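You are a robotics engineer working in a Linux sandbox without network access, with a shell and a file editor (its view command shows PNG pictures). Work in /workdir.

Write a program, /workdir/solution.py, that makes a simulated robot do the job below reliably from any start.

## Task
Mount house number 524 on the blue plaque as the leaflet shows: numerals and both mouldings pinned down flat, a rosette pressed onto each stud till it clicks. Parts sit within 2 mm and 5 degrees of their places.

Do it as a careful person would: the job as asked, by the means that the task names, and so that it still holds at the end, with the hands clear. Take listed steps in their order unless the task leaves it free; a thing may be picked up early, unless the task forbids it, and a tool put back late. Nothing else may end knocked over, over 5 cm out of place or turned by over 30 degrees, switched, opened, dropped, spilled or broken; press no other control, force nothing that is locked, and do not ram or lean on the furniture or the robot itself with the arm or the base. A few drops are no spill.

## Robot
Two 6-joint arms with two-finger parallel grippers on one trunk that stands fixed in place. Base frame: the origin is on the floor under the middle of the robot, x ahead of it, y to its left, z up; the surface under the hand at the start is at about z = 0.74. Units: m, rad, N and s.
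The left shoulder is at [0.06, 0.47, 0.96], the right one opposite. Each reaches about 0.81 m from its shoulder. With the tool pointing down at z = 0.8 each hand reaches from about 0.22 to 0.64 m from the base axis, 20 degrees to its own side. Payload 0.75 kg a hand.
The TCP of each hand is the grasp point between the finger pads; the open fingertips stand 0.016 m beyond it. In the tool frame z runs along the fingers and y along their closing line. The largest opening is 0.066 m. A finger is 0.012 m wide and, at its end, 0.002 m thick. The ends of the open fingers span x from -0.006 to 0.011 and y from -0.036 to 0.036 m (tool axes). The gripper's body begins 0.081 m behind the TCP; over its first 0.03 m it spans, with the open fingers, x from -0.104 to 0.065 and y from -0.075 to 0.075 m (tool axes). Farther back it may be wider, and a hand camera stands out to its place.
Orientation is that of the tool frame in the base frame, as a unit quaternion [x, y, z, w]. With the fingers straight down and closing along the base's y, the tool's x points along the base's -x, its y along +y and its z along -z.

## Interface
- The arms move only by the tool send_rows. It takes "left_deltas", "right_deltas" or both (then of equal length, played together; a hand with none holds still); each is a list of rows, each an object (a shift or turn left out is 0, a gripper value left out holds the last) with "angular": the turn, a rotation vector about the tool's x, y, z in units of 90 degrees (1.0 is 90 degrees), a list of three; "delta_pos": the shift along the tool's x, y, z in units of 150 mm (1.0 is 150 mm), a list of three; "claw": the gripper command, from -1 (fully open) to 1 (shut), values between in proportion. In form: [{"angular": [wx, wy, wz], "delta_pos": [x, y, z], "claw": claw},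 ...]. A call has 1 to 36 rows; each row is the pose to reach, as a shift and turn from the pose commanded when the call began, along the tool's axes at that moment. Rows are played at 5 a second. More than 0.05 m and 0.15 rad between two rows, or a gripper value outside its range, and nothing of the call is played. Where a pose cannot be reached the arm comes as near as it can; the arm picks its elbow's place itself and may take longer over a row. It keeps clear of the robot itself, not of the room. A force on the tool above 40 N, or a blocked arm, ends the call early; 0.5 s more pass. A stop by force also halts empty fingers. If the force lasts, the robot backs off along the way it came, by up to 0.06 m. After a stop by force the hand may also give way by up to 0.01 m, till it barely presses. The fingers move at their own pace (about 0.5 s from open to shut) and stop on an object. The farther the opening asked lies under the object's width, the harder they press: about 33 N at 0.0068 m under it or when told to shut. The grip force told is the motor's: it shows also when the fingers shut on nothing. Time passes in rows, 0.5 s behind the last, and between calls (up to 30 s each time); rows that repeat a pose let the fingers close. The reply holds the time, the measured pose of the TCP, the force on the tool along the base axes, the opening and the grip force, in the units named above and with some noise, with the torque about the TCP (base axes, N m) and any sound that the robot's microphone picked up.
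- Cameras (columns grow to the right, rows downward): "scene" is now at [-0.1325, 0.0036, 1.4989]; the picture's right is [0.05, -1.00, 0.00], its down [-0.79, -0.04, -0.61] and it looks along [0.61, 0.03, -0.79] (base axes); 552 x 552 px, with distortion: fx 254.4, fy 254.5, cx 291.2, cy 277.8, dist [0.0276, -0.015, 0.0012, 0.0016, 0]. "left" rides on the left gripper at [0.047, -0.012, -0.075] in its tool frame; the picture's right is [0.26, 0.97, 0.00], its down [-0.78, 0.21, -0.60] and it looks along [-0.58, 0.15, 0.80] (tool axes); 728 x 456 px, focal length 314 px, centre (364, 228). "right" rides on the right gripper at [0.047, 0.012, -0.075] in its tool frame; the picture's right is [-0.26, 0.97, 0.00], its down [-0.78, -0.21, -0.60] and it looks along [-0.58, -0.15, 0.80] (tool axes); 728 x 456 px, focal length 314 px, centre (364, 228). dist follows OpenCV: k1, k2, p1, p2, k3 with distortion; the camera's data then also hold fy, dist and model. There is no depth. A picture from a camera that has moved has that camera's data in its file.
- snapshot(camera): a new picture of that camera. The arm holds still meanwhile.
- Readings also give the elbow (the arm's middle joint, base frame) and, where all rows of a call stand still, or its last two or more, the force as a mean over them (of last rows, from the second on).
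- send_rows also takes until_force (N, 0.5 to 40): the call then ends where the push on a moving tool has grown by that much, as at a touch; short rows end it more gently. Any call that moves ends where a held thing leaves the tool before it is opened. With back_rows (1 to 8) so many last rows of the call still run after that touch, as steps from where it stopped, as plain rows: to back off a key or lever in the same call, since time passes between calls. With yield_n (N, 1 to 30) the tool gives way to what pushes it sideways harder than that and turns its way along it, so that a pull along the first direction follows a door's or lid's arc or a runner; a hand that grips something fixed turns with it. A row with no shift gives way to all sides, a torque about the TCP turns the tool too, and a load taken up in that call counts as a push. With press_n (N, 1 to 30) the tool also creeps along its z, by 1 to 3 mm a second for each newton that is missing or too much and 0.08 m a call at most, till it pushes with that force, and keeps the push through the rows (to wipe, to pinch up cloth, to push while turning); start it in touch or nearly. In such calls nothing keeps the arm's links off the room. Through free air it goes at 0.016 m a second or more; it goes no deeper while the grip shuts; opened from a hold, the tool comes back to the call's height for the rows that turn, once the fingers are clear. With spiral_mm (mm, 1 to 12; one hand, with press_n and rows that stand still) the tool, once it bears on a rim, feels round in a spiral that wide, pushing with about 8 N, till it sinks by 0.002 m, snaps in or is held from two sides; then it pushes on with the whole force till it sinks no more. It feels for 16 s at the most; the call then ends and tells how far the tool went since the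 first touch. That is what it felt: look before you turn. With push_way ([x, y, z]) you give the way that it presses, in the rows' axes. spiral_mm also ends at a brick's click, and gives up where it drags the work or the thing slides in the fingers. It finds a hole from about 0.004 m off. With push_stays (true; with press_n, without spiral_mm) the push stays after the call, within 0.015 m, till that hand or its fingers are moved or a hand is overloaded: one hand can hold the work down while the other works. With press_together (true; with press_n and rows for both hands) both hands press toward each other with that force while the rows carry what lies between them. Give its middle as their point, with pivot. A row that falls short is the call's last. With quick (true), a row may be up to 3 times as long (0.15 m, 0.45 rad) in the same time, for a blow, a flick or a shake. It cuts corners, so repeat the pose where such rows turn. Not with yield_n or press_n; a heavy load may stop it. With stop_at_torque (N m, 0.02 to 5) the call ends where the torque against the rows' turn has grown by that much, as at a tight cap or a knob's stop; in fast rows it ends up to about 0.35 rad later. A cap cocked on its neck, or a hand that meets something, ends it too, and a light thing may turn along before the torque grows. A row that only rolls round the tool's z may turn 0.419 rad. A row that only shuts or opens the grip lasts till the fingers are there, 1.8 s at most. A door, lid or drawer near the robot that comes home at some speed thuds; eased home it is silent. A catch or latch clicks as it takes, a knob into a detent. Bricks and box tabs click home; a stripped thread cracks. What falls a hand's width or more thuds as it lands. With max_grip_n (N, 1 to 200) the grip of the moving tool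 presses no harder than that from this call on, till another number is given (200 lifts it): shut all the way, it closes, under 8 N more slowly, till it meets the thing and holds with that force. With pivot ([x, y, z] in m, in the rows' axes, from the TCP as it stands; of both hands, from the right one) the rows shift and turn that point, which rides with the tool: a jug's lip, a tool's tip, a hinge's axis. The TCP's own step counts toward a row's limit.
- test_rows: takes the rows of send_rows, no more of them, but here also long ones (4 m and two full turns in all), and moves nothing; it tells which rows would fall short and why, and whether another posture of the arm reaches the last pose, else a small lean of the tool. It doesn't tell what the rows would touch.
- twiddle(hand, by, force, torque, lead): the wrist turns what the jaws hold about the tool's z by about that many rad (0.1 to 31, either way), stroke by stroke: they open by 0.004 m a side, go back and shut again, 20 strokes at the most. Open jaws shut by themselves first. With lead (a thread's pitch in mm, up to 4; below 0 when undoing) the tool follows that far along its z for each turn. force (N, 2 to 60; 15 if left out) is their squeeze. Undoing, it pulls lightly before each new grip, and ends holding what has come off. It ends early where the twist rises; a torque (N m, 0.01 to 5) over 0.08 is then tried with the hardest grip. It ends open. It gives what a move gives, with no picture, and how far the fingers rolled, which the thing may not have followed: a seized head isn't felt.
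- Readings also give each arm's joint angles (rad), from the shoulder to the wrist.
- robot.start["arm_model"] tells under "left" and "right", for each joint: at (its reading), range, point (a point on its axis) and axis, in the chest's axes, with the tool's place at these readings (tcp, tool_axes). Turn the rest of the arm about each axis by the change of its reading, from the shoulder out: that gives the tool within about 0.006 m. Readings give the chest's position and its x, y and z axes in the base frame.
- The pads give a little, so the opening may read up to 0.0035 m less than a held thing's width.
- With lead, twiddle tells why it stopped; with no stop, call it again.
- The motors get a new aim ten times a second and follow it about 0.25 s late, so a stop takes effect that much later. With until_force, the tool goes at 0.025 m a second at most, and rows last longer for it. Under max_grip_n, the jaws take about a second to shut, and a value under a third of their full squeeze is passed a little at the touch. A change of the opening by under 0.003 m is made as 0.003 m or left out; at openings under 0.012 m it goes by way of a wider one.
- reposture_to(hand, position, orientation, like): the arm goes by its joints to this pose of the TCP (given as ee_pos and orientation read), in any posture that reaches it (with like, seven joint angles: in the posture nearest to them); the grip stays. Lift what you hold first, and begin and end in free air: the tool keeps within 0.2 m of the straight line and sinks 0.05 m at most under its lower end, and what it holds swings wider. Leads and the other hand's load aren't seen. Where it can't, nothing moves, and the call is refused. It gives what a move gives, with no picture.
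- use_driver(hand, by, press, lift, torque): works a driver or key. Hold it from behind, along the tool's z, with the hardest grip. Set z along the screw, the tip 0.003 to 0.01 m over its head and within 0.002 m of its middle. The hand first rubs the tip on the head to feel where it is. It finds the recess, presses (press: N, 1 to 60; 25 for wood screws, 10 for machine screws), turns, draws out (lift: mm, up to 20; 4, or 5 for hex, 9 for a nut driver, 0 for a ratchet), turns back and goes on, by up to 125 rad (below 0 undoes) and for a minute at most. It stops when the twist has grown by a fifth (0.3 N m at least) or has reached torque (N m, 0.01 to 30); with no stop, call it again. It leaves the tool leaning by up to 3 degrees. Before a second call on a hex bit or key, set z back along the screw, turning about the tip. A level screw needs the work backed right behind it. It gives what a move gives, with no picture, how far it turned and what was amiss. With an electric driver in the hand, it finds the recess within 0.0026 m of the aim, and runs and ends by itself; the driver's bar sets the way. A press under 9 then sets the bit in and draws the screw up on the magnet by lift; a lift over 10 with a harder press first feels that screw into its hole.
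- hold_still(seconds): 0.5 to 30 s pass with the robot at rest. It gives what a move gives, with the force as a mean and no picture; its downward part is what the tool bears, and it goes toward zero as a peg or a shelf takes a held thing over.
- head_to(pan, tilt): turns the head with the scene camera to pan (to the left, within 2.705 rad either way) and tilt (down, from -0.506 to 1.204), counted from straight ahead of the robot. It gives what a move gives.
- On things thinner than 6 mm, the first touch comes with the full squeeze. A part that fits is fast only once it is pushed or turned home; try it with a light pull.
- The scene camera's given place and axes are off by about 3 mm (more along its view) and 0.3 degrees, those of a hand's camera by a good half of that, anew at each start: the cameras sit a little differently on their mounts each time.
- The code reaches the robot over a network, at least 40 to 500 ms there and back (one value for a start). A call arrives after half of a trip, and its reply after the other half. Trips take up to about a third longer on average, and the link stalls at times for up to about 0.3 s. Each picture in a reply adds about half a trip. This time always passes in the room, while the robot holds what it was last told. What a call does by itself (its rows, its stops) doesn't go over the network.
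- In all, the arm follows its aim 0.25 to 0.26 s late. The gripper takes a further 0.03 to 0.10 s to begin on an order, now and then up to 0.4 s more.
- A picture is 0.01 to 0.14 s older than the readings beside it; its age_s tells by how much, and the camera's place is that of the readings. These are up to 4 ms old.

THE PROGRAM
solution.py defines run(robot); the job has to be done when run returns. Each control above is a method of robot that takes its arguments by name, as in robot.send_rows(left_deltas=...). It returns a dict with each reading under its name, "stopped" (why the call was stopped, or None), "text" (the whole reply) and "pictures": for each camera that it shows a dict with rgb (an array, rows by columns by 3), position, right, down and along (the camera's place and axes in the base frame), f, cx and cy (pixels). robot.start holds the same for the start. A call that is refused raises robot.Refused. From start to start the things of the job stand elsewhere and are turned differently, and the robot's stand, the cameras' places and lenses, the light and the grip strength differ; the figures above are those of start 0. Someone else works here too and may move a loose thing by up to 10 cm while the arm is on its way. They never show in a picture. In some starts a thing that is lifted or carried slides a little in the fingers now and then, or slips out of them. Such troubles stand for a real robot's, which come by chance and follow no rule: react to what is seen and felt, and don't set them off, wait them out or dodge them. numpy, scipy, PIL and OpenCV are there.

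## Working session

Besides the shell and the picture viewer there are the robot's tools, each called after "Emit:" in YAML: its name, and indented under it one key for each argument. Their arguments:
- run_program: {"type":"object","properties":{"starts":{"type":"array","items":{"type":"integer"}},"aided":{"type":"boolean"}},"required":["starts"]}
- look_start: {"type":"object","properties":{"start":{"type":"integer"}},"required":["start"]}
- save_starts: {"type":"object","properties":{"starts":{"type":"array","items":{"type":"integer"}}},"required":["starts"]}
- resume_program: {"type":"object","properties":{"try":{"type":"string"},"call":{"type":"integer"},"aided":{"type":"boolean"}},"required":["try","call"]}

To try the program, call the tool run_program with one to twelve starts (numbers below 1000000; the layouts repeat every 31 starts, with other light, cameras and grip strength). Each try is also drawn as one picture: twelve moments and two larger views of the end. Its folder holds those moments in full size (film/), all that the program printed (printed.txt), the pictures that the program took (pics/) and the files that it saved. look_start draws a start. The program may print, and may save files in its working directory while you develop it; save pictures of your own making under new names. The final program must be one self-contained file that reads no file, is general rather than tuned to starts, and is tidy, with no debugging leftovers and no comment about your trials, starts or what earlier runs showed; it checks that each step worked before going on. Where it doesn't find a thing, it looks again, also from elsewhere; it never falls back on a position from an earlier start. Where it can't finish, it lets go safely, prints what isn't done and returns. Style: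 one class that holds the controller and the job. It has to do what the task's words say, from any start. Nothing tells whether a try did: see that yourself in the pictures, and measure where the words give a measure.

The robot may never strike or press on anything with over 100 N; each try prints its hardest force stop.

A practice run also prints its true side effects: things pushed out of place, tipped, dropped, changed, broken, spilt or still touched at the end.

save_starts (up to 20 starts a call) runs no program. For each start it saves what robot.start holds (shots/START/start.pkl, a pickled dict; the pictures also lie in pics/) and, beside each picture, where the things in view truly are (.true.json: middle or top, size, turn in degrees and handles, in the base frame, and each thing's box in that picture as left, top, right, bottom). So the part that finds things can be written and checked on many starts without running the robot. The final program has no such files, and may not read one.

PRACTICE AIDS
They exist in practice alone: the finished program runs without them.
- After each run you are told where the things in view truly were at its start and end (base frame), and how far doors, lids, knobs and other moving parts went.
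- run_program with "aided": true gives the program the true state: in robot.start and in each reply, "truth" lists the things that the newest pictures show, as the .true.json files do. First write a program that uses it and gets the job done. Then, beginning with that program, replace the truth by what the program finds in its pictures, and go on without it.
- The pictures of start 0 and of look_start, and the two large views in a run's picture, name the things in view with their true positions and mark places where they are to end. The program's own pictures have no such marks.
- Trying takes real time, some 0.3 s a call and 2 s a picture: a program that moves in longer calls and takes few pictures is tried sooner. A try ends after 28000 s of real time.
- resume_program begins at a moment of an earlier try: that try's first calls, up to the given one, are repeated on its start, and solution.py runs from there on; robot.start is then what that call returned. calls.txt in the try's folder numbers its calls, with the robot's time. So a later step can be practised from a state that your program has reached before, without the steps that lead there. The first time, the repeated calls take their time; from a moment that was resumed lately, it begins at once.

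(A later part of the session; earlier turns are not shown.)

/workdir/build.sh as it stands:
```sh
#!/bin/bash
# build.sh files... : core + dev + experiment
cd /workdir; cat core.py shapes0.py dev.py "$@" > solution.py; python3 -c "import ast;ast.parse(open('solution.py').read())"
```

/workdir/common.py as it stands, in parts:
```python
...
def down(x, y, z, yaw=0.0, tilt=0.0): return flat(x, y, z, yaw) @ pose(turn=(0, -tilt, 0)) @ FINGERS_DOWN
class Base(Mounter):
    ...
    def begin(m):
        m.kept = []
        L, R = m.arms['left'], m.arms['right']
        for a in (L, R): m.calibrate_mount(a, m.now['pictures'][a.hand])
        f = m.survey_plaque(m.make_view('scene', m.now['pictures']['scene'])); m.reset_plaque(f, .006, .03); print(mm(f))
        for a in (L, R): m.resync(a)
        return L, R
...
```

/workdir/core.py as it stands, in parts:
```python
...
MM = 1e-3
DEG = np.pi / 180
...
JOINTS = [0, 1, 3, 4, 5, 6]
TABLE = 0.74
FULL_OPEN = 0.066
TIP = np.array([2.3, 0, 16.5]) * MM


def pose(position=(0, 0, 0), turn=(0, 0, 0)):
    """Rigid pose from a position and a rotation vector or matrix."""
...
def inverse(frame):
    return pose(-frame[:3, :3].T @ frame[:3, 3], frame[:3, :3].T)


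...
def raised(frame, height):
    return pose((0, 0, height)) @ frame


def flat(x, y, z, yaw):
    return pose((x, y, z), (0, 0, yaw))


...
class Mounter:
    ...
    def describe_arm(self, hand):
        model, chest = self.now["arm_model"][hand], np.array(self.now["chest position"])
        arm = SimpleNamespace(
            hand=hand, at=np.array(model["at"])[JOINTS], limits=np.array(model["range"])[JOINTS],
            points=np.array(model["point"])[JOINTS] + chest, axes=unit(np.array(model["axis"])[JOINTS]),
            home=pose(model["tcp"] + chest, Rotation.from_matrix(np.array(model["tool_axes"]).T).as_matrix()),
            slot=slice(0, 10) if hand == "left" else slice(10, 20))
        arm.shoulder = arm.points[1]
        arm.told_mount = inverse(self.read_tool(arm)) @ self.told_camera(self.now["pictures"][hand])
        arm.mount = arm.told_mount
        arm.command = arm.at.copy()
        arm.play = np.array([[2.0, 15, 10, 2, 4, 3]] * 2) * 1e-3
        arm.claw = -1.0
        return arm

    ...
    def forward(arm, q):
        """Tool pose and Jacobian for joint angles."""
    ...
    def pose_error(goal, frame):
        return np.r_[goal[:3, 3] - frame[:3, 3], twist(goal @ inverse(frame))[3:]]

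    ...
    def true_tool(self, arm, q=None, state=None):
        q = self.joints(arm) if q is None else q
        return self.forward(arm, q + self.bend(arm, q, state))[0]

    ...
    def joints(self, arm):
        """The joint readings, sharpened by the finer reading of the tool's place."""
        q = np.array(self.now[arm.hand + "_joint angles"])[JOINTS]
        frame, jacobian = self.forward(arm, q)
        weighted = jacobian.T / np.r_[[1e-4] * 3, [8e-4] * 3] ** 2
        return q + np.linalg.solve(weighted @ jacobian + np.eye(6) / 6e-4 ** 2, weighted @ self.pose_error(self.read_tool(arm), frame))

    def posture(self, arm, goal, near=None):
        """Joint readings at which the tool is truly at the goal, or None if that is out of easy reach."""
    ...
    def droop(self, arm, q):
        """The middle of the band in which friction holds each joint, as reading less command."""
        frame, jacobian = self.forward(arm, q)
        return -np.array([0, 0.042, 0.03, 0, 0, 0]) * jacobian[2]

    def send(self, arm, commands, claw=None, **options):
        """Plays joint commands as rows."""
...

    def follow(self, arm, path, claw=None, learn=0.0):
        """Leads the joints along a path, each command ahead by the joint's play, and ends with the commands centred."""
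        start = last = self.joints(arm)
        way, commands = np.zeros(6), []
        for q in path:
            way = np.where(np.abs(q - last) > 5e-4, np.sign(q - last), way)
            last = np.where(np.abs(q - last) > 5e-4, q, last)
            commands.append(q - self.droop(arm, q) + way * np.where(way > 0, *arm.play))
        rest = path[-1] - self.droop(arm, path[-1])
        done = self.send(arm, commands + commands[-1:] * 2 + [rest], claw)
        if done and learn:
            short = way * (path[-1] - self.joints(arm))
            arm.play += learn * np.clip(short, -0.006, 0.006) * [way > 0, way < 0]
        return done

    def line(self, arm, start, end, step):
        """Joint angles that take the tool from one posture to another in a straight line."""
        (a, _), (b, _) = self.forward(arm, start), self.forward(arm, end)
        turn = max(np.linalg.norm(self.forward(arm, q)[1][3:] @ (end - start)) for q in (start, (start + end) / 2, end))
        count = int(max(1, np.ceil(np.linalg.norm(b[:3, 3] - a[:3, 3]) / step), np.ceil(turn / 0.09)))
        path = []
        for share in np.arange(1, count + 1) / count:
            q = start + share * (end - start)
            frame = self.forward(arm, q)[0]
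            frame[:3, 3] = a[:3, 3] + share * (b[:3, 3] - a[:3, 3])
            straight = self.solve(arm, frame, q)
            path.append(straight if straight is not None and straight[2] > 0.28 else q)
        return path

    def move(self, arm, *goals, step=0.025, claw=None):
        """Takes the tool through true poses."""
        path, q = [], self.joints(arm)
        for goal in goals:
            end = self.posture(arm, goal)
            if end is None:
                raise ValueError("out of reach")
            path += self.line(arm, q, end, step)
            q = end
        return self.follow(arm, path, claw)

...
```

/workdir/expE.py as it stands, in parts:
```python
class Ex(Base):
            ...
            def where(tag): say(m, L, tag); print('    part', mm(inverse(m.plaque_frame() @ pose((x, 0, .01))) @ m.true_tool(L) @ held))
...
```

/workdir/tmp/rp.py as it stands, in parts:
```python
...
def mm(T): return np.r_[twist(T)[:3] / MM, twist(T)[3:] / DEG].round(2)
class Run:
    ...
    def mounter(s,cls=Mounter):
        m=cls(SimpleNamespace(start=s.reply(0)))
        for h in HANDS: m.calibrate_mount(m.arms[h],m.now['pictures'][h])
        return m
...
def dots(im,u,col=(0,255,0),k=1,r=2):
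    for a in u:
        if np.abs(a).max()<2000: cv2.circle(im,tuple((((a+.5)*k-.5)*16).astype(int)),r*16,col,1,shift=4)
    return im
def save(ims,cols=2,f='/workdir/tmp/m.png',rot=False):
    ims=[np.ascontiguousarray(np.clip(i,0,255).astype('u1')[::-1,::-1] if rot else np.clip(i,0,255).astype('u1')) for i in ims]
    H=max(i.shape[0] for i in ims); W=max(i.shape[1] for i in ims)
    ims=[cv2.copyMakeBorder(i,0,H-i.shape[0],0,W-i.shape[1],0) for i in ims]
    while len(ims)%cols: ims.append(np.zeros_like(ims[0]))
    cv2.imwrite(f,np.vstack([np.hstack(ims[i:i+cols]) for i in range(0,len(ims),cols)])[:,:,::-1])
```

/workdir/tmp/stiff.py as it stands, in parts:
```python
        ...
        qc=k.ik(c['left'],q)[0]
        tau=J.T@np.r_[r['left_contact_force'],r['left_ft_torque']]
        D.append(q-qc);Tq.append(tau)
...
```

Emit:
run_program:
  starts: [1]
  aided: true

```text
start 1: the program ran to its end; ended at 271 s after 299 calls; force stops 0; side effects: none; picture: runs/012_start1/film.png
truly, at the start (base frame, m): blue house plaque middle [0.485, -0.022, 0.752], turned 167.0 degrees; numeral five middle [0.608, 0.274, 0.755], turned -94.0 degrees; numeral two middle [0.501, 0.318, 0.755], turned -94.0 degrees; numeral four middle [0.62, 0.43, 0.755], turned -94.0 degrees; gold moulding middle [0.55, -0.302, 0.755], turned 2.0 degrees; gold moulding middle [0.552, -0.357, 0.755], turned 2.0 degrees; gold rosette middle [0.468, -0.435, 0.75], turned 92.0 degrees; gold rosette middle [0.526, -0.433, 0.75], turned 92.0 degrees; gold rosette middle [0.584, -0.431, 0.75], turned 92.0 degrees; gold rosette middle [0.642, -0.428, 0.75], turned 92.0 degrees; trim tray middle [0.553, -0.372, 0.747], turned -88.0 degrees; orange t-shirt middle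 [0.497, -0.64, 0.775], its own corners (two of the hem, then the upper outer ends) [[0.416, -0.635, 0.742], [0.492, -0.617, 0.741], [0.513, -0.738, 0.741], [0.436, -0.567, 0.743]], the middle of its top edge [0.589, -0.693, 0.742], 17% lying open
truly, at the end (base frame, m): blue house plaque middle [0.485, -0.022, 0.752], turned 167.0 degrees; numeral five middle [0.608, 0.274, 0.755], turned -94.0 degrees; numeral two middle [0.501, 0.318, 0.755], turned -94.0 degrees; numeral four middle [0.62, 0.43, 0.755], turned -94.0 degrees; gold moulding middle [0.55, -0.302, 0.755], turned 2.0 degrees; gold moulding middle [0.552, -0.357, 0.755], turned 2.0 degrees; gold rosette middle [0.468, -0.435, 0.75], turned 92.0 degrees; gold rosette middle [0.526, -0.433, 0.75], turned 92.0 degrees; gold rosette middle [0.584, -0.431, 0.75], turned 92.0 degrees; gold rosette middle [0.642, -0.428, 0.75], turned 92.0 degrees; trim tray middle [0.553, -0.372, 0.747], turned -88.0 degrees; numeral tray middle [0.559, 0.356, 0.747], turned -94.0 degrees; numeral three middle [0.507, 0.402, 0.755], turned -94.0 degrees; numeral seven middle [0.614, 0.352, 0.755], turned -94.0 degrees; orange t-shirt middle [0.497, -0.64, 0.775], its own corners (two of the hem, then the upper outer ends) [[0.416, -0.635, 0.742], [0.492, -0.617, 0.741], [0.513, -0.738, 0.741], [0.436, -0.567, 0.743]], the middle of its top edge [0.589, -0.693, 0.742], 17% lying open; house number leaflet middle [0.815, -0.044, 0.873], turned -90.0 degrees
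[490.18  -5.95 758.    -0.     0.   166.78]
```

```bash
cd /workdir/tmp && cat > d1.py <<'E'
from rp import *
r=Run(12); K=r.kept
print(np.array([(k[3]-k[2])*1e3 for k in K if k[0]=='still']).round(1))
ims=[]
for j in (2,4,0,1):
    C=np.array([k[2] for k in K if k[0]==f'j{j}'])*1e3; Q=np.array([k[3] for k in K if k[0]==f'j{j}'])*1e3
    c,q=C[:,j],Q[:,j]; im=np.full((380,380,3),255,'u1'); s=170/max(np.ptp(c)/2,np.ptp(q)/2)
    pts=np.c_[190+(c-c.mean())*s,190-(q-q.mean())*s]
    for i in range(len(pts)-1): cv2.line(im,tuple((pts[i]*16).astype(int)),tuple((pts[i+1]*16).astype(int)),(0,0,0) if i<48 else (0,160,0),1,cv2.LINE_AA,4)
    dots(im,pts,(255,0,0),r=1); cv2.putText(im,f'j{j} cmd +-{np.ptp(c)/2:.0f}',(4,14),0,.45,(0,0,255),1); ims.append(im)
    im=np.full((380,380,3),255,'u1')
    for jj,col in enumerate([(255,0,0),(0,160,0),(0,0,255),(0,0,0),(255,0,255),(0,180,180)]):
        d=Q[:,jj]-C[:,jj]; cv2.polylines(im,[(np.c_[np.arange(len(d))*4.4+5,300-d*8]*16).astype(np.int32)],False,col,1,cv2.LINE_AA,4)
    ims.append(im)
save(ims[::2]+ims[1::2],4)
E
python3 d1.py
```

```text
[[-4.  16.8 14.6  0.1 -1.6 -1.2]
 [-3.9 17.1 13.3  0.1 -1.  -1.1]
 [-3.8 17.3 12.5  0.1  0.2 -1.1]
 [-3.3 17.1 12.3  0.1 -0.3 -0.9]
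 [-3.3 17.1 12.   0.1 -0.4 -0.9]
 [-3.2 17.2 11.5  0.1 -0.  -0.9]
 [-3.4 17.1 11.3  0.1 -0.  -0.9]
 [-3.3 17.  11.2  0.1 -0.  -0.9]]
```

View /workdir/tmp/m.png

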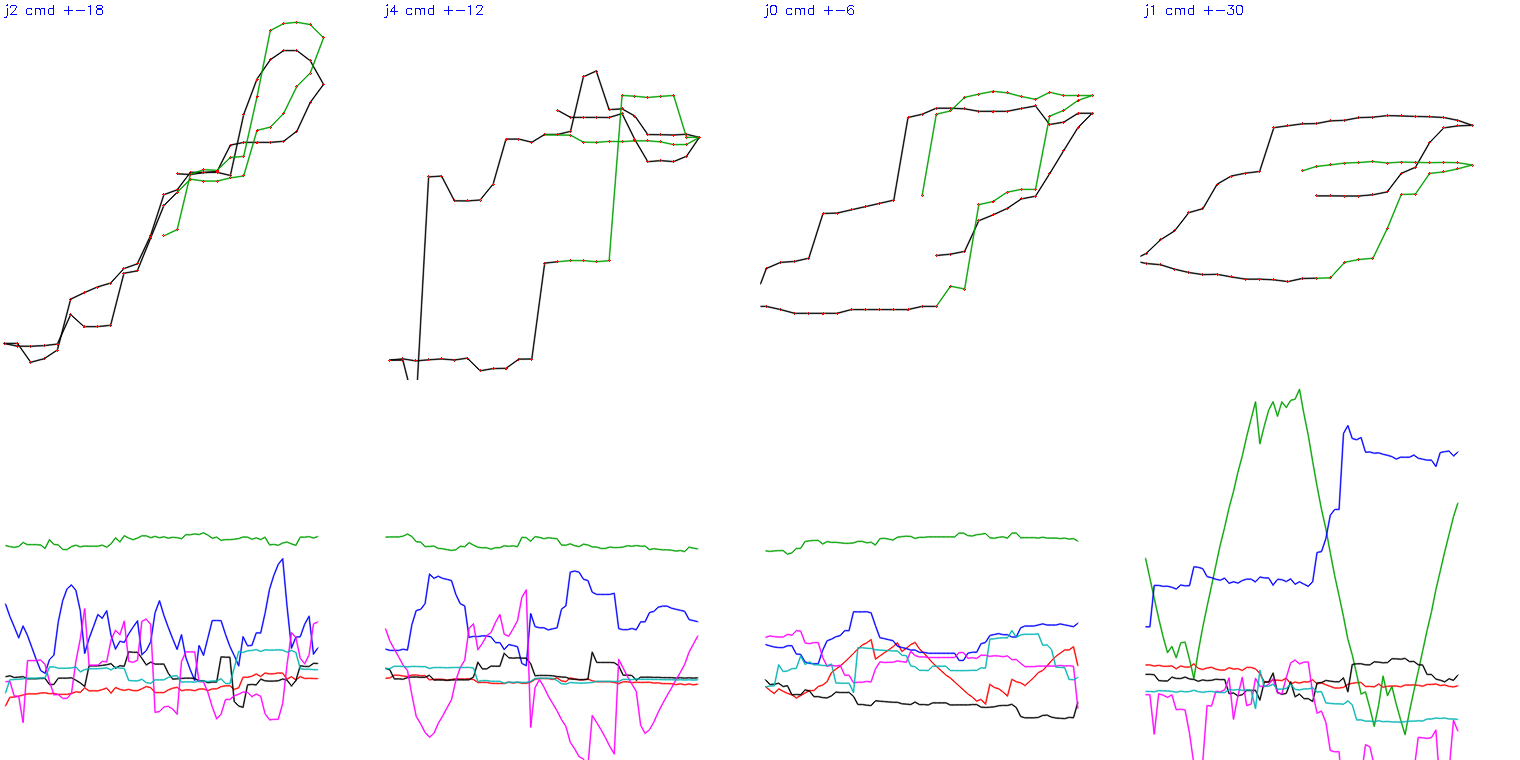

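```bash
cd /workdir/tmp && cat > d2.py <<'E'
from rp import *
r=Run(12); K=r.kept; m=r.mounter(); L=m.arms['left']
reps=[e[2] for e in r.log[-len(K):]]
tau=np.array([m.forward(L,k[3])[1].T@np.r_[p['left_contact_force'],p['left_ft_torque']] for k,p in zip(K,reps)])
C=np.array([k[2] for k in K]); Q=np.array([k[3] for k in K]); tags=np.array([k[0] for k in K])
ims=[]
for j in (2,4,0,1):
  for jj in (0,1,2,4):
    s=tags==f'j{j}'; im=np.full((200,380,3),255,'u1'); x=np.arange(s.sum())*5+5
    for d,col in (((C[s,jj]-C[0,jj])*3e3,(0,0,0)),((Q[s,jj]-Q[s,jj][0])*3e3,(255,0,0)),(-tau[s,jj]*(20 if jj!=4 else 40),(0,0,255))):
        cv2.polylines(im,[(np.c_[x,100-d]*16).astype(np.int32)],False,col,1,cv2.LINE_AA,4)
    cv2.putText(im,f'step j{j}: joint {jj}',(4,14),0,.45,(0,120,0),1); ims.append(im)
save(ims,4)
s=np.where(tags=='j4')[0][:30]
T0=m.forward(L,C[0])[0]; M0=m.forward(L,Q[s[0]])[0]
for i in s: print(mm(inverse(T0)@m.forward(L,C[i])[0])[[0,2,4]],mm(inverse(M0)@m.forward(L,Q[i])[0])[[0,2,4]],((Q[i]-Q[s[0]])*1e3).round(1)[[1,2,4]],tau[i].round(2)[[1,2,4]])
E
python3 d2.py
```

```text
[ 0.2  -0.    0.06] [0. 0. 0.] [0. 0. 0.] [1.2  2.37 1.29]
[ 0.4  -0.    0.11] [-0.15 -0.03 -0.04] [ 0.  -0.2 -0.6] [0.27 0.89 0.61]
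[ 0.59 -0.    0.17] [-0.15 -0.03 -0.03] [ 0.  -0.2 -0.5] [0.07 0.   0.05]
[ 0.79 -0.    0.23] [-0.15 -0.03 -0.03] [ 0.  -0.2 -0.5] [-0.55 -1.3  -0.63]
[ 0.99 -0.    0.28] [-0.08  0.06 -0.02] [ 0.1 -0.  -0.6] [-0.94 -1.58 -0.72]
[ 1.19 -0.    0.34] [-0.02  0.17  0.01] [ 0.4 -0.1 -0.3] [-0.77 -1.42 -0.64]
[ 1.38 -0.01  0.4 ] [0.53 0.88 0.06] [ 0.1  3.1 -2.3] [-1.24 -2.28 -1.11]
[ 1.58 -0.01  0.45] [0.68 1.03 0.02] [-0.6  4.8 -4. ] [-1.04 -2.33 -1.26]
[ 1.78 -0.01  0.51] [0.74 1.03 0.03] [-0.6  5.  -3.9] [-0.69 -2.01 -1.27]
[ 1.98 -0.01  0.57] [0.88 0.95 0.04] [-1.2  5.7 -4. ] [-0.36 -1.62 -1.09]
[ 2.17 -0.01  0.62] [2.17 1.96 0.27] [-1.2  9.4 -3.6] [-0.46 -1.65 -1.03]
[ 2.37 -0.02  0.68] [2.31 1.84 0.33] [-1.1  8.9 -2.1] [0.67 0.64 0.05]
[ 2.17 -0.01  0.62] [2.4  1.76 0.34] [-1.4  9.1 -1.9] [0.61 1.07 0.42]
[ 1.98 -0.01  0.57] [2.3  1.66 0.32] [-1.5  8.8 -1.9] [1.42 1.5  0.44]
[ 1.78 -0.01  0.51] [2.25 1.57 0.31] [-1.6  8.7 -1.9] [1.13 1.08 0.2 ]
[ 1.58 -0.01  0.45] [2.19 1.48 0.3 ] [-1.7  8.6 -1.9] [1.03 1.09 0.27]
[ 1.38 -0.01  0.4 ] [1.92 1.06 0.28] [-1.6  6.8 -0.4] [1.43 3.11 1.69]
[ 1.19 -0.    0.34] [1.72 0.96 0.27] [-1.1  5.7  0.1] [0.96 1.79 0.85]
[ 0.99 -0.    0.28] [1.62 0.86 0.25] [-1.2  5.4  0.1] [0.97 1.63 0.71]
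[ 0.79 -0.    0.23] [1.02 0.04 0.23] [-0.7  1.5  3. ] [1.13 2.85 1.63]
[ 0.59 -0.    0.17] [ 0.93 -0.08  0.19] [-1.   1.6  2.6] [0.76 1.7  0.95]
[ 0.4  -0.    0.11] [ 0.03 -0.22 -0.08] [-1.3  1.6 -1.6] [-0.6  -1.59 -0.85]
[ 0.2  -0.    0.06] [ 0.02 -0.24 -0.09] [-1.3  1.7 -1.9] [-0.32 -0.41 -0.22]
[0. 0. 0.] [ 0.02 -0.24 -0.09] [-1.3  1.7 -1.9] [0.72 2.02 1.3 ]
[-0.2  -0.   -0.06] [-0.17 -0.36 -0.14] [-1.5  1.5 -2.5] [1.16 2.29 1.2 ]
[-0.4  -0.   -0.11] [-0.32 -0.46 -0.16] [-1.3  0.8 -2.2] [0.48 1.89 1.27]
[-0.59 -0.   -0.17] [-0.32 -0.46 -0.16] [-1.3  0.8 -2.2] [0.63 2.09 1.35]
[-0.79 -0.   -0.23] [-1.3  -0.58 -0.4 ] [-1.1 -0.1 -5.7] [-0.61 -0.49 -0.  ]
[-0.99 -0.   -0.28] [-1.35 -0.45 -0.44] [-1.2  0.6 -7. ] [-0.05  0.04  0.11]
[-1.19 -0.   -0.34] [-1.38 -0.45 -0.44] [-1.1  0.5 -7. ] [0.5  1.81 1.21]
```

View /workdir/tmp/m.png

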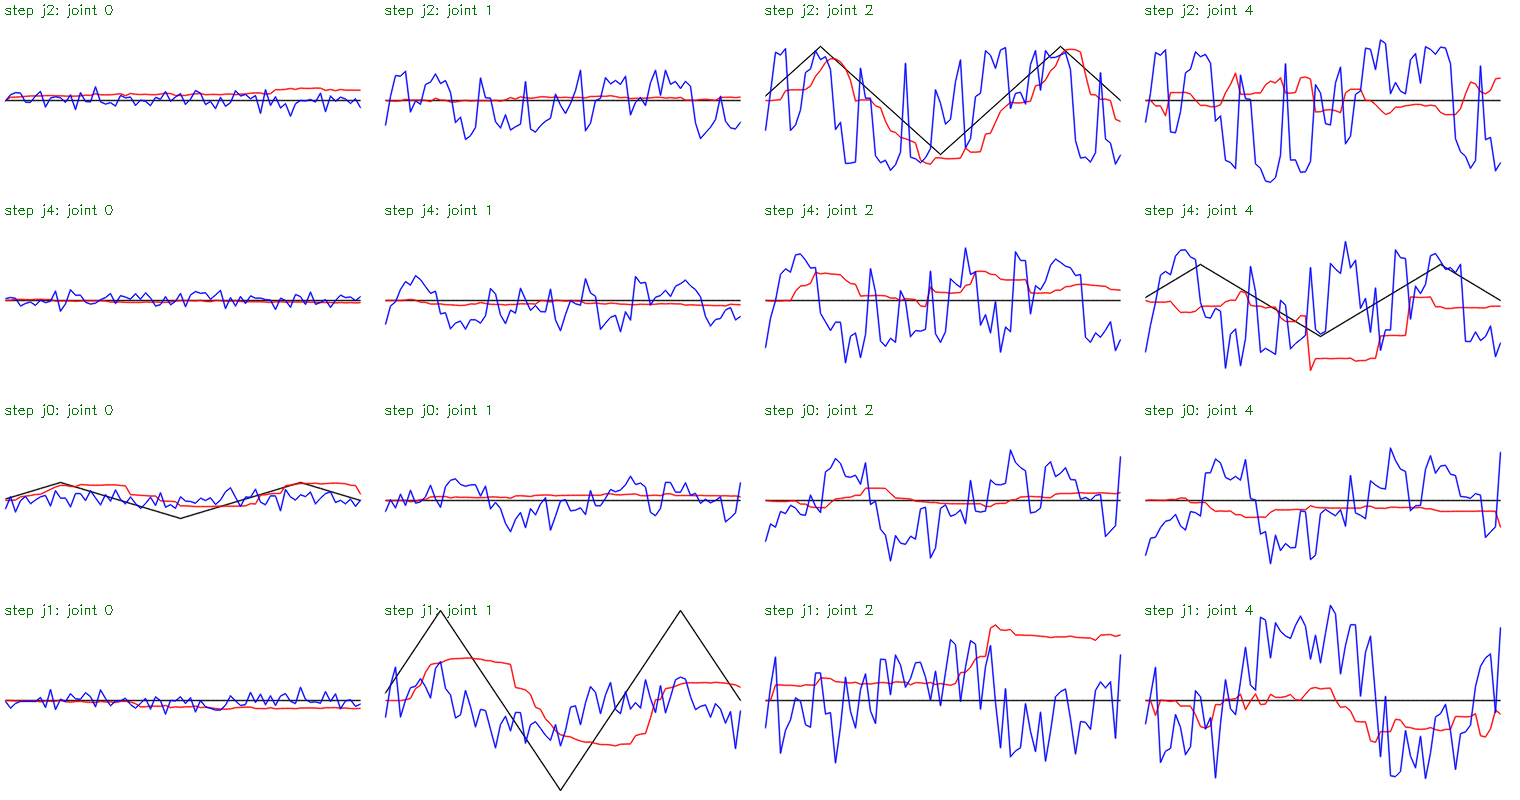

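```bash
cd /workdir && cat > expD.py <<'E'
class Ex(Base):
    def put(m, arm, c):
        arm.command = c; frame = m.forward(arm, c)[0]; like = np.zeros(7); like[JOINTS] = c
        m.now = m.robot.reposture_to(hand=arm.hand, position=frame[:3, 3].tolist(), like=like.tolist(), orientation=Rotation.from_matrix(frame[:3, :3]).as_quat().tolist())
    def go(m):
        L, R = m.begin(); m.kept = []
        g = down(.40, .08, .82, -1.0)
        m.move(L, raised(g, .02), g); c0 = L.command.copy()
        def do(tag, c, rows=1):
            m.put(L, c); m.kept.append((tag, m.now['t'], c.copy(), m.joints(L), np.array(m.now['left_joint angles'])[JOINTS]))
        for k in range(8): do('still', c0)
        print(m.now['text'])
        for j, u in ((2, 1.5e-3), (4, 1e-3), (0, .5e-3), (1, 2.5e-3)):
            for k in list(range(1, 13)) + list(range(11, -13, -1)) + list(range(-11, 13)) + list(range(11, -1, -1)):
                do(f'j{j}', c0 + np.eye(6)[j] * u * k)
E
./build.sh common.py expD.py; sed -i 's/Run(12)/Run(int(sys.argv[1]))/' tmp/d1.py tmp/d2.py
```

```text
(no output)
```

Emit:
run_program:
  starts: [1]
  aided: true

```text
start 1: the program ran to its end; ended at 270 s after 299 calls; force stops 0; side effects: none; picture: runs/013_start1/film.png
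truly, at the start (base frame, m): blue house plaque middle [0.485, -0.022, 0.752], turned 167.0 degrees; numeral five middle [0.608, 0.274, 0.755], turned -94.0 degrees; numeral two middle [0.501, 0.318, 0.755], turned -94.0 degrees; numeral four middle [0.62, 0.43, 0.755], turned -94.0 degrees; gold moulding middle [0.55, -0.302, 0.755], turned 2.0 degrees; gold moulding middle [0.552, -0.357, 0.755], turned 2.0 degrees; gold rosette middle [0.468, -0.435, 0.75], turned 92.0 degrees; gold rosette middle [0.526, -0.433, 0.75], turned 92.0 degrees; gold rosette middle [0.584, -0.431, 0.75], turned 92.0 degrees; gold rosette middle [0.642, -0.428, 0.75], turned 92.0 degrees; trim tray middle [0.553, -0.372, 0.747], turned -88.0 degrees; orange t-shirt middle [0.497, -0.64, 0.775], its own corners (two of the hem, then the upper outer ends) [[0.416, -0.635, 0.742], [0.492, -0.617, 0.741], [0.513, -0.738, 0.741], [0.436, -0.567, 0.743]], the middle of its top edge [0.589, -0.693, 0.742], 17% lying open
truly, at the end (base frame, m): blue house plaque middle [0.485, -0.022, 0.752], turned 167.0 degrees; numeral five middle [0.608, 0.274, 0.755], turned -94.0 degrees; numeral two middle [0.501, 0.318, 0.755], turned -94.0 degrees; numeral four middle [0.62, 0.43, 0.755], turned -94.0 degrees; gold moulding middle [0.55, -0.302, 0.755], turned 2.0 degrees; gold moulding middle [0.552, -0.357, 0.755], turned 2.0 degrees; gold rosette middle [0.468, -0.435, 0.75], turned 92.0 degrees; gold rosette middle [0.526, -0.433, 0.75], turned 92.0 degrees; gold rosette middle [0.584, -0.431, 0.75], turned 92.0 degrees; gold rosette middle [0.642, -0.428, 0.75], turned 92.0 degrees; trim tray middle [0.553, -0.372, 0.747], turned -88.0 degrees; numeral tray middle [0.559, 0.356, 0.747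], turned -94.0 degrees; numeral three middle [0.507, 0.402, 0.755], turned -94.0 degrees; numeral seven middle [0.614, 0.352, 0.755], turned -94.0 degrees; orange t-shirt middle [0.497, -0.64, 0.775], its own corners (two of the hem, then the upper outer ends) [[0.416, -0.635, 0.742], [0.492, -0.617, 0.741], [0.513, -0.738, 0.741], [0.436, -0.567, 0.743]], the middle of its top edge [0.589, -0.693, 0.742], 17% lying open; house number leaflet middle [0.815, -0.044, 0.873], turned -90.0 degrees
[490.18  -5.95 758.    -0.     0.   166.78]
t: 13.0
left_ee_pos: [0.401, 0.0804, 0.8227]
left_orientation: [0.478, 0.878, -0.001, 0.001]
left_contact_force: [-3.8, 4.0, -0.2]
left_ft_torque: [-0.24, -0.11, 0.02]
left_finger_gap: 0.0659
left_grasp_force: 0.0
left_joint angles: [0.852, 0.726, 0.0, 1.267, 0.0, 1.147, -0.147]
left_elbow: [0.22, 0.287, 1.1451]
right_ee_pos: [0.4826, -0.3535, 0.9972]
right_orientation: [-0.001, 1.0, -0.001, -0.007]
right_contact_force: [0.2, 1.5, -0.9]
right_ft_torque: [0.01, -0.03, 0.01]
right_finger_gap: 0.0659
right_grasp_force: 0.0
right_joint angles: [0.269, 0.29, 0.0, 1.393, 0.002, 1.473, 0.265]
right_elbow: [0.198, -0.4319, 1.23]
chest position: [0.0001, 0.0, 0.9598]
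chest axes: [[1.0, 0.0, 0.0], [0.0, 1.0, 0.0], [0.0, 0.0, 1.0]]
head pan, tilt: [-0.003, 0.808]
```

```bash
cd /workdir/tmp && python3 d1.py 13
```

```text
[[-2.8 16.9 14.5 -0.1 -1.6 -0.1]
 [-2.4 17.2  9.2 -0.1  1.9  0.1]
 [-2.3 17.3  8.8 -0.1  1.7  0.1]
 [-2.4 17.   8.7  0.5  1.7  0. ]
 [-2.4 17.4  7.5  0.5  2.2 -0. ]
 [-2.3 17.7  6.9  0.5  2.5  0. ]
 [-2.3 17.4  7.2  0.5  2.7  0. ]
 [-2.2 17.3  7.   0.6  2.7  0.1]]
```

View /workdir/tmp/m.png

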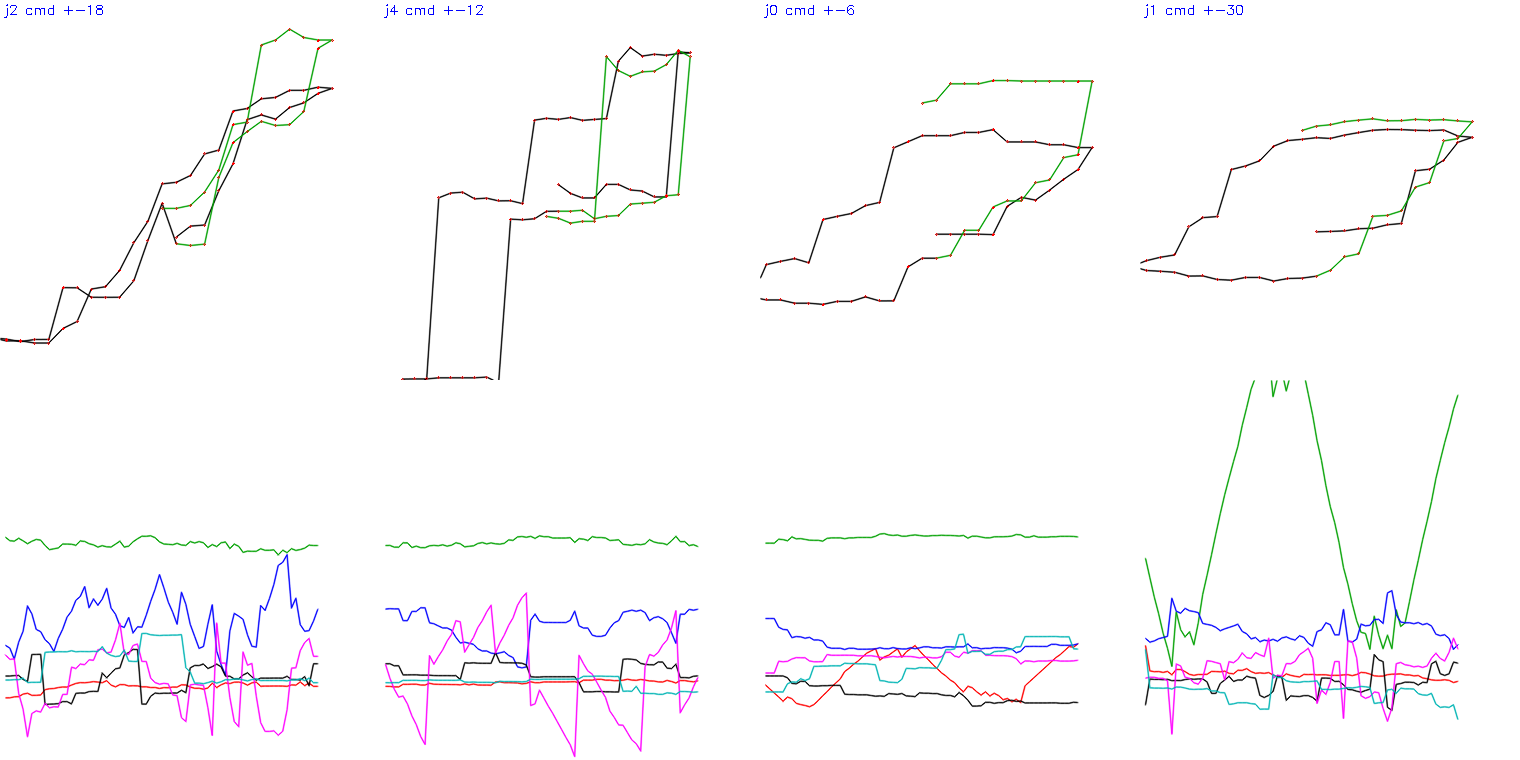

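```bash
cd /workdir && cat > expD.py <<'E'
class Ex(Base):
    def go(m):
        L, R = m.begin(); m.kept = []; rng = np.random.default_rng(0)
        for g0 in (down(.42, .06, .82, -1.0), down(.36, .2, .82, .5)):
            m.move(L, raised(g0, .02), g0)
            for name in ('step', 'ramp', 'slow', 'all', 'allramp', 'dither', 'shake'):
                E = []; D = []
                for k in range(9):
                    g = flat(*rng.normal(0, .0015, 3), 0) @ g0 @ pose(turn=(0, 0, rng.normal(0, .008)))
                    q = m.posture(L, g); c = q - m.droop(L, q); up = m.posture(L, raised(g, .03)) - q
                    ex = up + np.array([.012, 0, 0, .025, 0, .03])
                    if name == 'step': cs = [c + up] * 3 + [c] * 2
                    if name == 'ramp': cs = [c + up] * 3 + [c + up * s for s in (.66, .33, 0, 0)]
                    if name == 'slow': cs = [c + up] * 3 + [c + up * s for s in np.linspace(.9, 0, 10)]
                    if name == 'all': cs = [c + ex] * 3 + [c] * 2
                    if name == 'allramp': cs = [c + ex] * 3 + [c + ex * s for s in (.66, .33, 0, 0)]
                    A = np.array([.008, -.03, .02, .014, -.016, .016])
                    if name == 'dither': cs = [c + A * (-1) ** (i // 2) * (1 - (i // 2) / 10) for i in range(20)] + [c]
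                    if name == 'shake': cs = [c + 1.3 * A * (-1) ** i * (1 - i / 14) for i in range(14)] + [c]
                    m.send(L, cs); T = m.true_tool(L) @ pose(TIP); E.append(m.pose_error(T, g @ pose(TIP))); D.append(m.joints(L) - q)
                E = np.array(E)[1:] / np.r_[[MM] * 3, [DEG] * 3]; D = np.array(D)[1:] * 1e3
                print(name, 'mean', E.mean(0).round(1), 'sd', E.std(0).round(2), 'joint mean', D.mean(0).round(1), 'sd', D.std(0).round(1))
E
./build.sh common.py expD.py
```

```text
(no output)
```

Emit:
run_program:
  starts: [1]
  aided: true

```text
start 1: the program ran to its end; ended at 362 s after 130 calls; force stops 0; side effects: none; picture: runs/014_start1/film.png
truly, at the start (base frame, m): blue house plaque middle [0.485, -0.022, 0.752], turned 167.0 degrees; numeral five middle [0.608, 0.274, 0.755], turned -94.0 degrees; numeral two middle [0.501, 0.318, 0.755], turned -94.0 degrees; numeral four middle [0.62, 0.43, 0.755], turned -94.0 degrees; gold moulding middle [0.55, -0.302, 0.755], turned 2.0 degrees; gold moulding middle [0.552, -0.357, 0.755], turned 2.0 degrees; gold rosette middle [0.468, -0.435, 0.75], turned 92.0 degrees; gold rosette middle [0.526, -0.433, 0.75], turned 92.0 degrees; gold rosette middle [0.584, -0.431, 0.75], turned 92.0 degrees; gold rosette middle [0.642, -0.428, 0.75], turned 92.0 degrees; trim tray middle [0.553, -0.372, 0.747], turned -88.0 degrees; orange t-shirt middle [0.497, -0.64, 0.775], its own corners (two of the hem, then the upper outer ends) [[0.416, -0.635, 0.742], [0.492, -0.617, 0.741], [0.513, -0.738, 0.741], [0.436, -0.567, 0.743]], the middle of its top edge [0.589, -0.693, 0.742], 17% lying open
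truly, at the end (base frame, m): blue house plaque middle [0.485, -0.022, 0.752], turned 167.0 degrees; numeral five middle [0.608, 0.274, 0.755], turned -94.0 degrees; numeral two middle [0.501, 0.318, 0.755], turned -94.0 degrees; numeral four middle [0.62, 0.43, 0.755], turned -94.0 degrees; gold moulding middle [0.55, -0.302, 0.755], turned 2.0 degrees; gold moulding middle [0.552, -0.357, 0.755], turned 2.0 degrees; gold rosette middle [0.468, -0.435, 0.75], turned 92.0 degrees; gold rosette middle [0.526, -0.433, 0.75], turned 92.0 degrees; gold rosette middle [0.584, -0.431, 0.75], turned 92.0 degrees; gold rosette middle [0.642, -0.428, 0.75], turned 92.0 degrees; numeral three middle [0.507, 0.402, 0.755], turned -94.0 degrees; numeral tray middle [0.559, 0.356, 0.747], turned -94.0 degrees; trim tray middle [0.553, -0.372, 0.747], turned -88.0 degrees; numeral seven middle [0.614, 0.352, 0.755], turned -94.0 degrees; orange t-shirt middle [0.497, -0.64, 0.775], its own corners (two of the hem, then the upper outer ends) [[0.416, -0.635, 0.742], [0.492, -0.617, 0.741], [0.513, -0.738, 0.741], [0.436, -0.567, 0.743]], the middle of its top edge [0.589, -0.693, 0.742], 17% lying open
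[490.18  -5.95 758.    -0.     0.   166.78]
step mean [ 2.9 -2.5  9.8 -0.8 -0.6  0. ] sd [0.62 0.8  1.33 0.11 0.04 0.18] joint mean [ -1.4 -12.6 -10.1   1.4   5.8  -1.6] sd [1.3 3.1 4.6 1.1 3.8 4.4]
ramp mean [ 2.9 -2.4 11.  -0.8 -0.7 -0.1] sd [0.82 0.69 0.54 0.04 0.07 0.17] joint mean [ -1.1 -15.3  -9.1   0.2   6.4  -2.2] sd [1.8 2.2 4.4 0.6 3.2 3.3]
slow mean [ 2.6 -2.6 10.2 -0.7 -0.7  0.1] sd [0.52 0.58 0.47 0.06 0.04 0.18] joint mean [  0.2 -14.5  -8.1  -1.7   5.    1.9] sd [1.3 1.6 2.5 0.4 1.7 3.5]
all mean [ 2.9 -3.5 10.5 -0.8 -0.7  0.2] sd [0.54 0.9  1.03 0.17 0.12 0.16] joint mean [ -0.1 -12.2 -13.5   0.8   6.9   2.7] sd [2.  5.8 8.3 2.5 5.6 2.2]
allramp mean [ 1.9 -3.2 10.  -0.9 -0.7  0.1] sd [0.51 0.74 0.62 0.13 0.08 0.11] joint mean [  1.  -15.5  -5.5   0.7   1.8   2.4] sd [1.2 3.8 6.  2.  3.6 3.4]
dither mean [ 0.3 -0.1  0.  -0.  -0.  -0. ] sd [0.53 0.62 1.82 0.11 0.09 0.18] joint mean [-0.1  0.4 -1.  -0.5  0.  -0.5] sd [0.5 2.3 5.1 1.  4.5 3.1]
shake mean [ 0.7 -0.2  1.4 -0.2 -0.1 -0. ] sd [0.51 0.43 1.24 0.08 0.13 0.05] joint mean [-0.8 -2.2 -0.8  0.4 -0.2 -1.7] sd [0.7 2.1 2.6 1.9 2.1 1.9]
step mean [ 2.6 -2.2  6.1 -0.6 -0.7  0.1] sd [1.08 0.68 0.44 0.12 0.13 0.22] joint mean [  0.1 -13.2  -3.6  -0.8   0.4   2.9] sd [2.1 2.8 5.1 0.2 5.3 4.4]
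ramp mean [ 3.6 -2.2  6.4 -0.7 -0.7  0.1] sd [0.6  0.36 0.45 0.09 0.08 0.12] joint mean [ -1.9 -12.1  -6.6   0.    1.6  -0.3] sd [1.7 1.4 1.7 1.5 2.2 1.2]
slow mean [ 3.3 -2.   6.5 -0.6 -0.7  0. ] sd [0.36 0.5  0.31 0.05 0.06 0.1 ] joint mean [ -1.7 -12.7  -5.8   0.1   2.4  -1. ] sd [1.4 1.3 1.4 0.8 1.3 2.2]
all mean [ 3.2 -3.4  6.6 -0.7 -0.6  0.1] sd [0.84 0.72 1.27 0.09 0.12 0.16] joint mean [  0.  -11.   -9.3   2.3   3.8   1.1] sd [1.4 2.4 6.7 1.7 7.4 1.7]
allramp mean [ 2.2 -3.3  6.  -0.7 -0.5  0.1] sd [0.44 0.85 0.52 0.12 0.13 0.13] joint mean [  0.8 -10.7  -7.2   3.9   3.3   0.5] sd [1.9 2.1 3.3 1.8 4.3 2.4]
dither mean [ 0.7  0.2 -0.6 -0.  -0.1  0. ] sd [0.75 0.46 0.63 0.05 0.13 0.13] joint mean [-1.3  1.6 -0.3 -0.4 -2.4 -1. ] sd [1.3 1.9 1.6 2.2 1.7 2.9]
shake mean [ 0.4  0.  -0.3 -0.1 -0.1 -0. ] sd [0.43 0.4  0.53 0.06 0.11 0.06] joint mean [-0.8  0.3  0.6  0.3 -2.6 -1.3] sd [1.  1.6 0.8 1.3 1.6 0.9]
```

```bash
cd /workdir && cat > expD.py <<'E'
class Ex(Base):
    def go(m):
        L, R = m.begin(); m.kept = []; rng = np.random.default_rng(0)
        for a, g0 in ((L, down(.42, .06, .82, -1.0)), (R, down(.36, -.2, .82, .5))):
            m.move(a, raised(g0, .02), g0)
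            A0 = np.array([.008, -.03, .02, .014, -.016, .016])
            for name, A, nd in (('0.55', .55 * A0, 6), ('0.75', .75 * A0, 8), ('1.0', A0, 10), ('1.3', 1.3 * A0, 14), ('same', np.abs(A0), 10), ('rad', A0 * [1, -1, 1, 1, -1, 1], 10)):
                E = []; D = []
                for k in range(7):
                    g = flat(*rng.normal(0, .004, 3), 0) @ g0 @ pose(turn=(0, 0, rng.normal(0, .02)))
                    q1 = m.posture(a, raised(g, .008)); c1 = q1 - m.droop(a, q1); q2 = m.posture(a, g); c2 = q2 - m.droop(a, q2)
                    m.send(a, [c1 + A * (-1) ** i * min(1, (nd + 4 - i) / nd) for i in range(nd + 4)] + [c1]); e1 = m.pose_error(m.true_tool(a) @ pose(TIP), raised(g, .008) @ pose(TIP))
                    m.send(a, [c1 + (c2 - c1) * min(1, i / 8) + A * (-1) ** i * min(1, (nd + 10 - i) / nd) for i in range(nd + 10)] + [c2]); e2 = m.pose_error(m.true_tool(a) @ pose(TIP), g @ pose(TIP))
                    E.append(np.r_[e1[:3] / MM, e1[5] / DEG, e2[:3] / MM, e2[5] / DEG]); D.append(m.joints(a) - q2)
                E = np.array(E); D = np.array(D) * 1e3
                print(name, 'mean', E.mean(0).round(1), 'sd', E.std(0).round(2), 'jm', D.mean(0).round(1), 'sd', D.std(0).round(1))
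            m.move(a, raised(g0, .1), down(.4, .4 * np.sign(g0[1, 3]), .95))
E
./build.sh common.py expD.py
```

```text
(no output)
```

Emit:
run_program:
  starts: [2]
  aided: true

```text
start 2: the program ran to its end; ended at 255 s after 60 calls; force stops 0; side effects: none; picture: runs/015_start2/film.png
truly, at the start (base frame, m): blue house plaque middle [0.441, 0.062, 0.752], turned 144.0 degrees; numeral five middle [0.571, 0.343, 0.755], turned -93.0 degrees; numeral two middle [0.463, 0.385, 0.755], turned -93.0 degrees; numeral four middle [0.58, 0.499, 0.755], turned -93.0 degrees; gold moulding middle [0.567, -0.208, 0.755], turned -5.0 degrees; gold moulding middle [0.561, -0.263, 0.755], turned -5.0 degrees; gold rosette middle [0.468, -0.329, 0.75], turned 85.0 degrees; gold rosette middle [0.525, -0.335, 0.75], turned 85.0 degrees; gold rosette middle [0.583, -0.34, 0.75], turned 85.0 degrees; gold rosette middle [0.641, -0.346, 0.75], turned 85.0 degrees; trim tray middle [0.56, -0.278, 0.747], turned -95.0 degrees; orange t-shirt middle [0.497, -0.54, 0.775], its own corners (two of the hem, then the upper outer ends) [[0.416, -0.535, 0.742], [0.492, -0.517, 0.741], [0.513, -0.638, 0.741], [0.436, -0.467, 0.743]], the middle of its top edge [0.589, -0.593, 0.742], 17% lying open
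truly, at the end (base frame, m): blue house plaque middle [0.441, 0.062, 0.752], turned 144.0 degrees; numeral five middle [0.571, 0.343, 0.755], turned -93.0 degrees; numeral two middle [0.463, 0.385, 0.755], turned -93.0 degrees; numeral four middle [0.58, 0.499, 0.755], turned -93.0 degrees; gold moulding middle [0.567, -0.208, 0.755], turned -5.0 degrees; gold moulding middle [0.561, -0.263, 0.755], turned -5.0 degrees; gold rosette middle [0.468, -0.329, 0.75], turned 85.0 degrees; gold rosette middle [0.525, -0.335, 0.75], turned 85.0 degrees; gold rosette middle [0.583, -0.34, 0.75], turned 85.0 degrees; gold rosette middle [0.641, -0.346, 0.75], turned 85.0 degrees; trim tray middle [0.56, -0.278, 0.747], turned -95.0 degrees; numeral tray middle [0.521, 0.424, 0.747], turned -93.0 degrees; house number leaflet middle [0.808, 0.085, 0.873], turned -90.0 degrees; numeral three middle [0.468, 0.468, 0.755], turned -93.0 degrees; orange t-shirt middle [0.497, -0.54, 0.775], its own corners (two of the hem, then the upper outer ends) [[0.416, -0.535, 0.742], [0.492, -0.517, 0.741], [0.513, -0.638, 0.741], [0.436, -0.467, 0.743]], the middle of its top edge [0.589, -0.593, 0.742], 17% lying open
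[446.89  70.52 758.    -0.    -0.   144.01]
0.55 mean [ 0.1 -0.   0.2  0.   0.3 -1.   3.2  0. ] sd [0.67 0.67 3.54 0.08 0.84 0.98 2.07 0.08] jm [ 1.1 -6.4  1.2 -0.8 -1.6  1.6] sd [0.9 3.4 5.6 1.6 2.7 1.7]
0.75 mean [ 0.   0.1 -0.3  0.   0.7 -0.9  2.8 -0. ] sd [0.34 1.15 2.06 0.08 0.51 0.48 1.83 0.14] jm [ 0.3 -4.6 -1.1 -0.2 -0.4  0.1] sd [0.6 3.3 3.4 0.9 2.4 2.5]
1.0 mean [ 0.5 -0.5  1.7  0.   0.4 -1.4  2.7 -0. ] sd [0.93 0.92 3.02 0.06 0.59 0.32 1.68 0.08] jm [ 1.2 -2.8 -3.8 -0.3  1.4  0.5] sd [0.7 3.5 4.2 1.1 3.4 1.8]
1.3 mean [ 0.7 -0.2  0.2  0.   0.8 -0.9  2.2  0.1] sd [0.59 0.94 2.13 0.08 0.97 0.9  3.4  0.05] jm [ 0.1 -1.5 -4.9 -0.3  2.7  1.8] sd [0.3 5.1 4.5 2.  4.  0.7]
Traceback (most recent call last):
  File "solution.py", line 624, in run
    try: m.go()
         ~~~~^^
  File "solution.py", line 677, in go
    m.send(a, [c1 + A * (-1) ** i * min(1, (nd + 4 - i) / nd) for i in range(nd + 4)] + [c1]); e1 = m.pose_error(m.true_tool(a) @ pose(TIP), raised(g, .008) @ pose(TIP))
    ~~~~~~^^^^^^^^^^^^^^^^^^^^^^^^^^^^^^^^^^^^^^^^^^^^^^^^^^^^^^^^^^^^^^^^^^^^^^^^^^^^^^^^^^^
  File "solution.py", line 515, in send
    self.now = self.robot.send_rows(**{arm.hand + "_deltas": rows}, **options)
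               ~~~~~~~~~~~~~~~~~~~~^^^^^^^^^^^^^^^^^^^^^^^^^^^^^^^^^^^^^^^^^^^
  File "solution.py", line 610, in call
    r = getattr(s.r, name)(**kw)
Refused: row 2 steps farther than a row can; nothing moved
```

```bash
cd /workdir && python3 - <<'E'
s=open('core.py').read()
i=s.index("    def follow(self"); j=s.index("    def line(self")
s=s[:i]+'''    def follow(self, arm, path, claw=None, learn=0.0, ease=1):
        """Leads the joints along a path, each command ahead by the joint's play; learns that play from where they stop."""
        last, commands = self.joints(arm), []
        way, lead = np.zeros(6), arm.command - last + self.droop(arm, last)
        for i, q in enumerate(path):
            going = np.abs(q - last) > SLIGHT
            way, last = np.where(going, np.sign(q - last), way), np.where(going, q, last)
            if i == 0:
                way = np.sign(path[-1] - last) * (np.abs(path[-1] - last) > SLIGHT) if ease > 1 else way
                for share in np.arange(1, ease) / ease:
                    start = self.joints(arm)
                    commands.append(start - self.droop(arm, start) + lead + share * (way * np.where(way > 0, *arm.play) - lead))
            commands.append(q - self.droop(arm, q) + way * np.where(way > 0, *arm.play))
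        done = self.send(arm, commands + commands[-1:], claw)
        if done and learn:
            short = way * (path[-1] - self.joints(arm))
            arm.play += learn * np.clip(short, -0.006, 0.006) * [way > 0, way < 0]
        return done

'''+s[j:]
s=s.replace("arm.play = np.array([[2.0, 15, 10, 2, 4, 3]] * 2) * 1e-3","arm.play = np.array([[1.5, 13, 6, 2, 3, 2]] * 2) * 1e-3")
s=s.replace("FULL_OPEN = 0.066\n","FULL_OPEN = 0.066\nSLIGHT = np.array([0.4, 0.6, 0.8, 2.0, 1.5, 2.0]) * 1e-3\n")
s=s.replace("def move(self, arm, *goals, step=0.025, claw=None):","def move(self, arm, *goals, step=0.025, claw=None, **manner):").replace("return self.follow(arm, path, claw)","return self.follow(arm, path, claw, **manner)")
open('core.py','w').write(s)
E
cat > expD.py <<'E'
class Ex(Base):
    def go(m):
        L, R = m.begin(); m.kept = []; rng = np.random.default_rng(0)
        for a, g0 in ((L, down(.42, .06, .82, -1.0)), (L, down(.33, .2, .82, .5)), (R, down(.40, -.1, .82, .5)), (R, down(.47, -.02, .82, .85, .35))):
            m.move(a, raised(g0, .06))
            for step, ease, hs in ((.002, 2, (.018, .009, .004, 0)), (.001, 3, (.018, .009, .004, 0)), (.004, 1, (.018, .009, .004, 0))):
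                E = []
                for k in range(6):
                    g = flat(*rng.normal(0, .004, 3), 0) @ g0 @ pose(turn=(0, 0, rng.normal(0, .05))); m.move(a, raised(g, .04)); e = []
                    for h in hs:
                        m.move(a, raised(g, h), step=step if h < .01 else .003, learn=.4, ease=ease); e1 = m.pose_error(m.true_tool(a) @ pose(TIP), raised(g, h) @ pose(TIP)); e.append([np.hypot(*e1[:2]) / MM, e1[2] / MM, e1[5] / DEG])
                    E.append(e)
                print(a.hand, step, 'rms', np.sqrt(np.mean(np.square(E), 0)).round(2).tolist(), (a.play * 1e3).round(0).tolist())
            m.move(a, raised(g0, .1), down(.4, .3 * np.sign(a.shoulder[1]), .95))
E
./build.sh common.py expD.py
```

```text
(no output)
```

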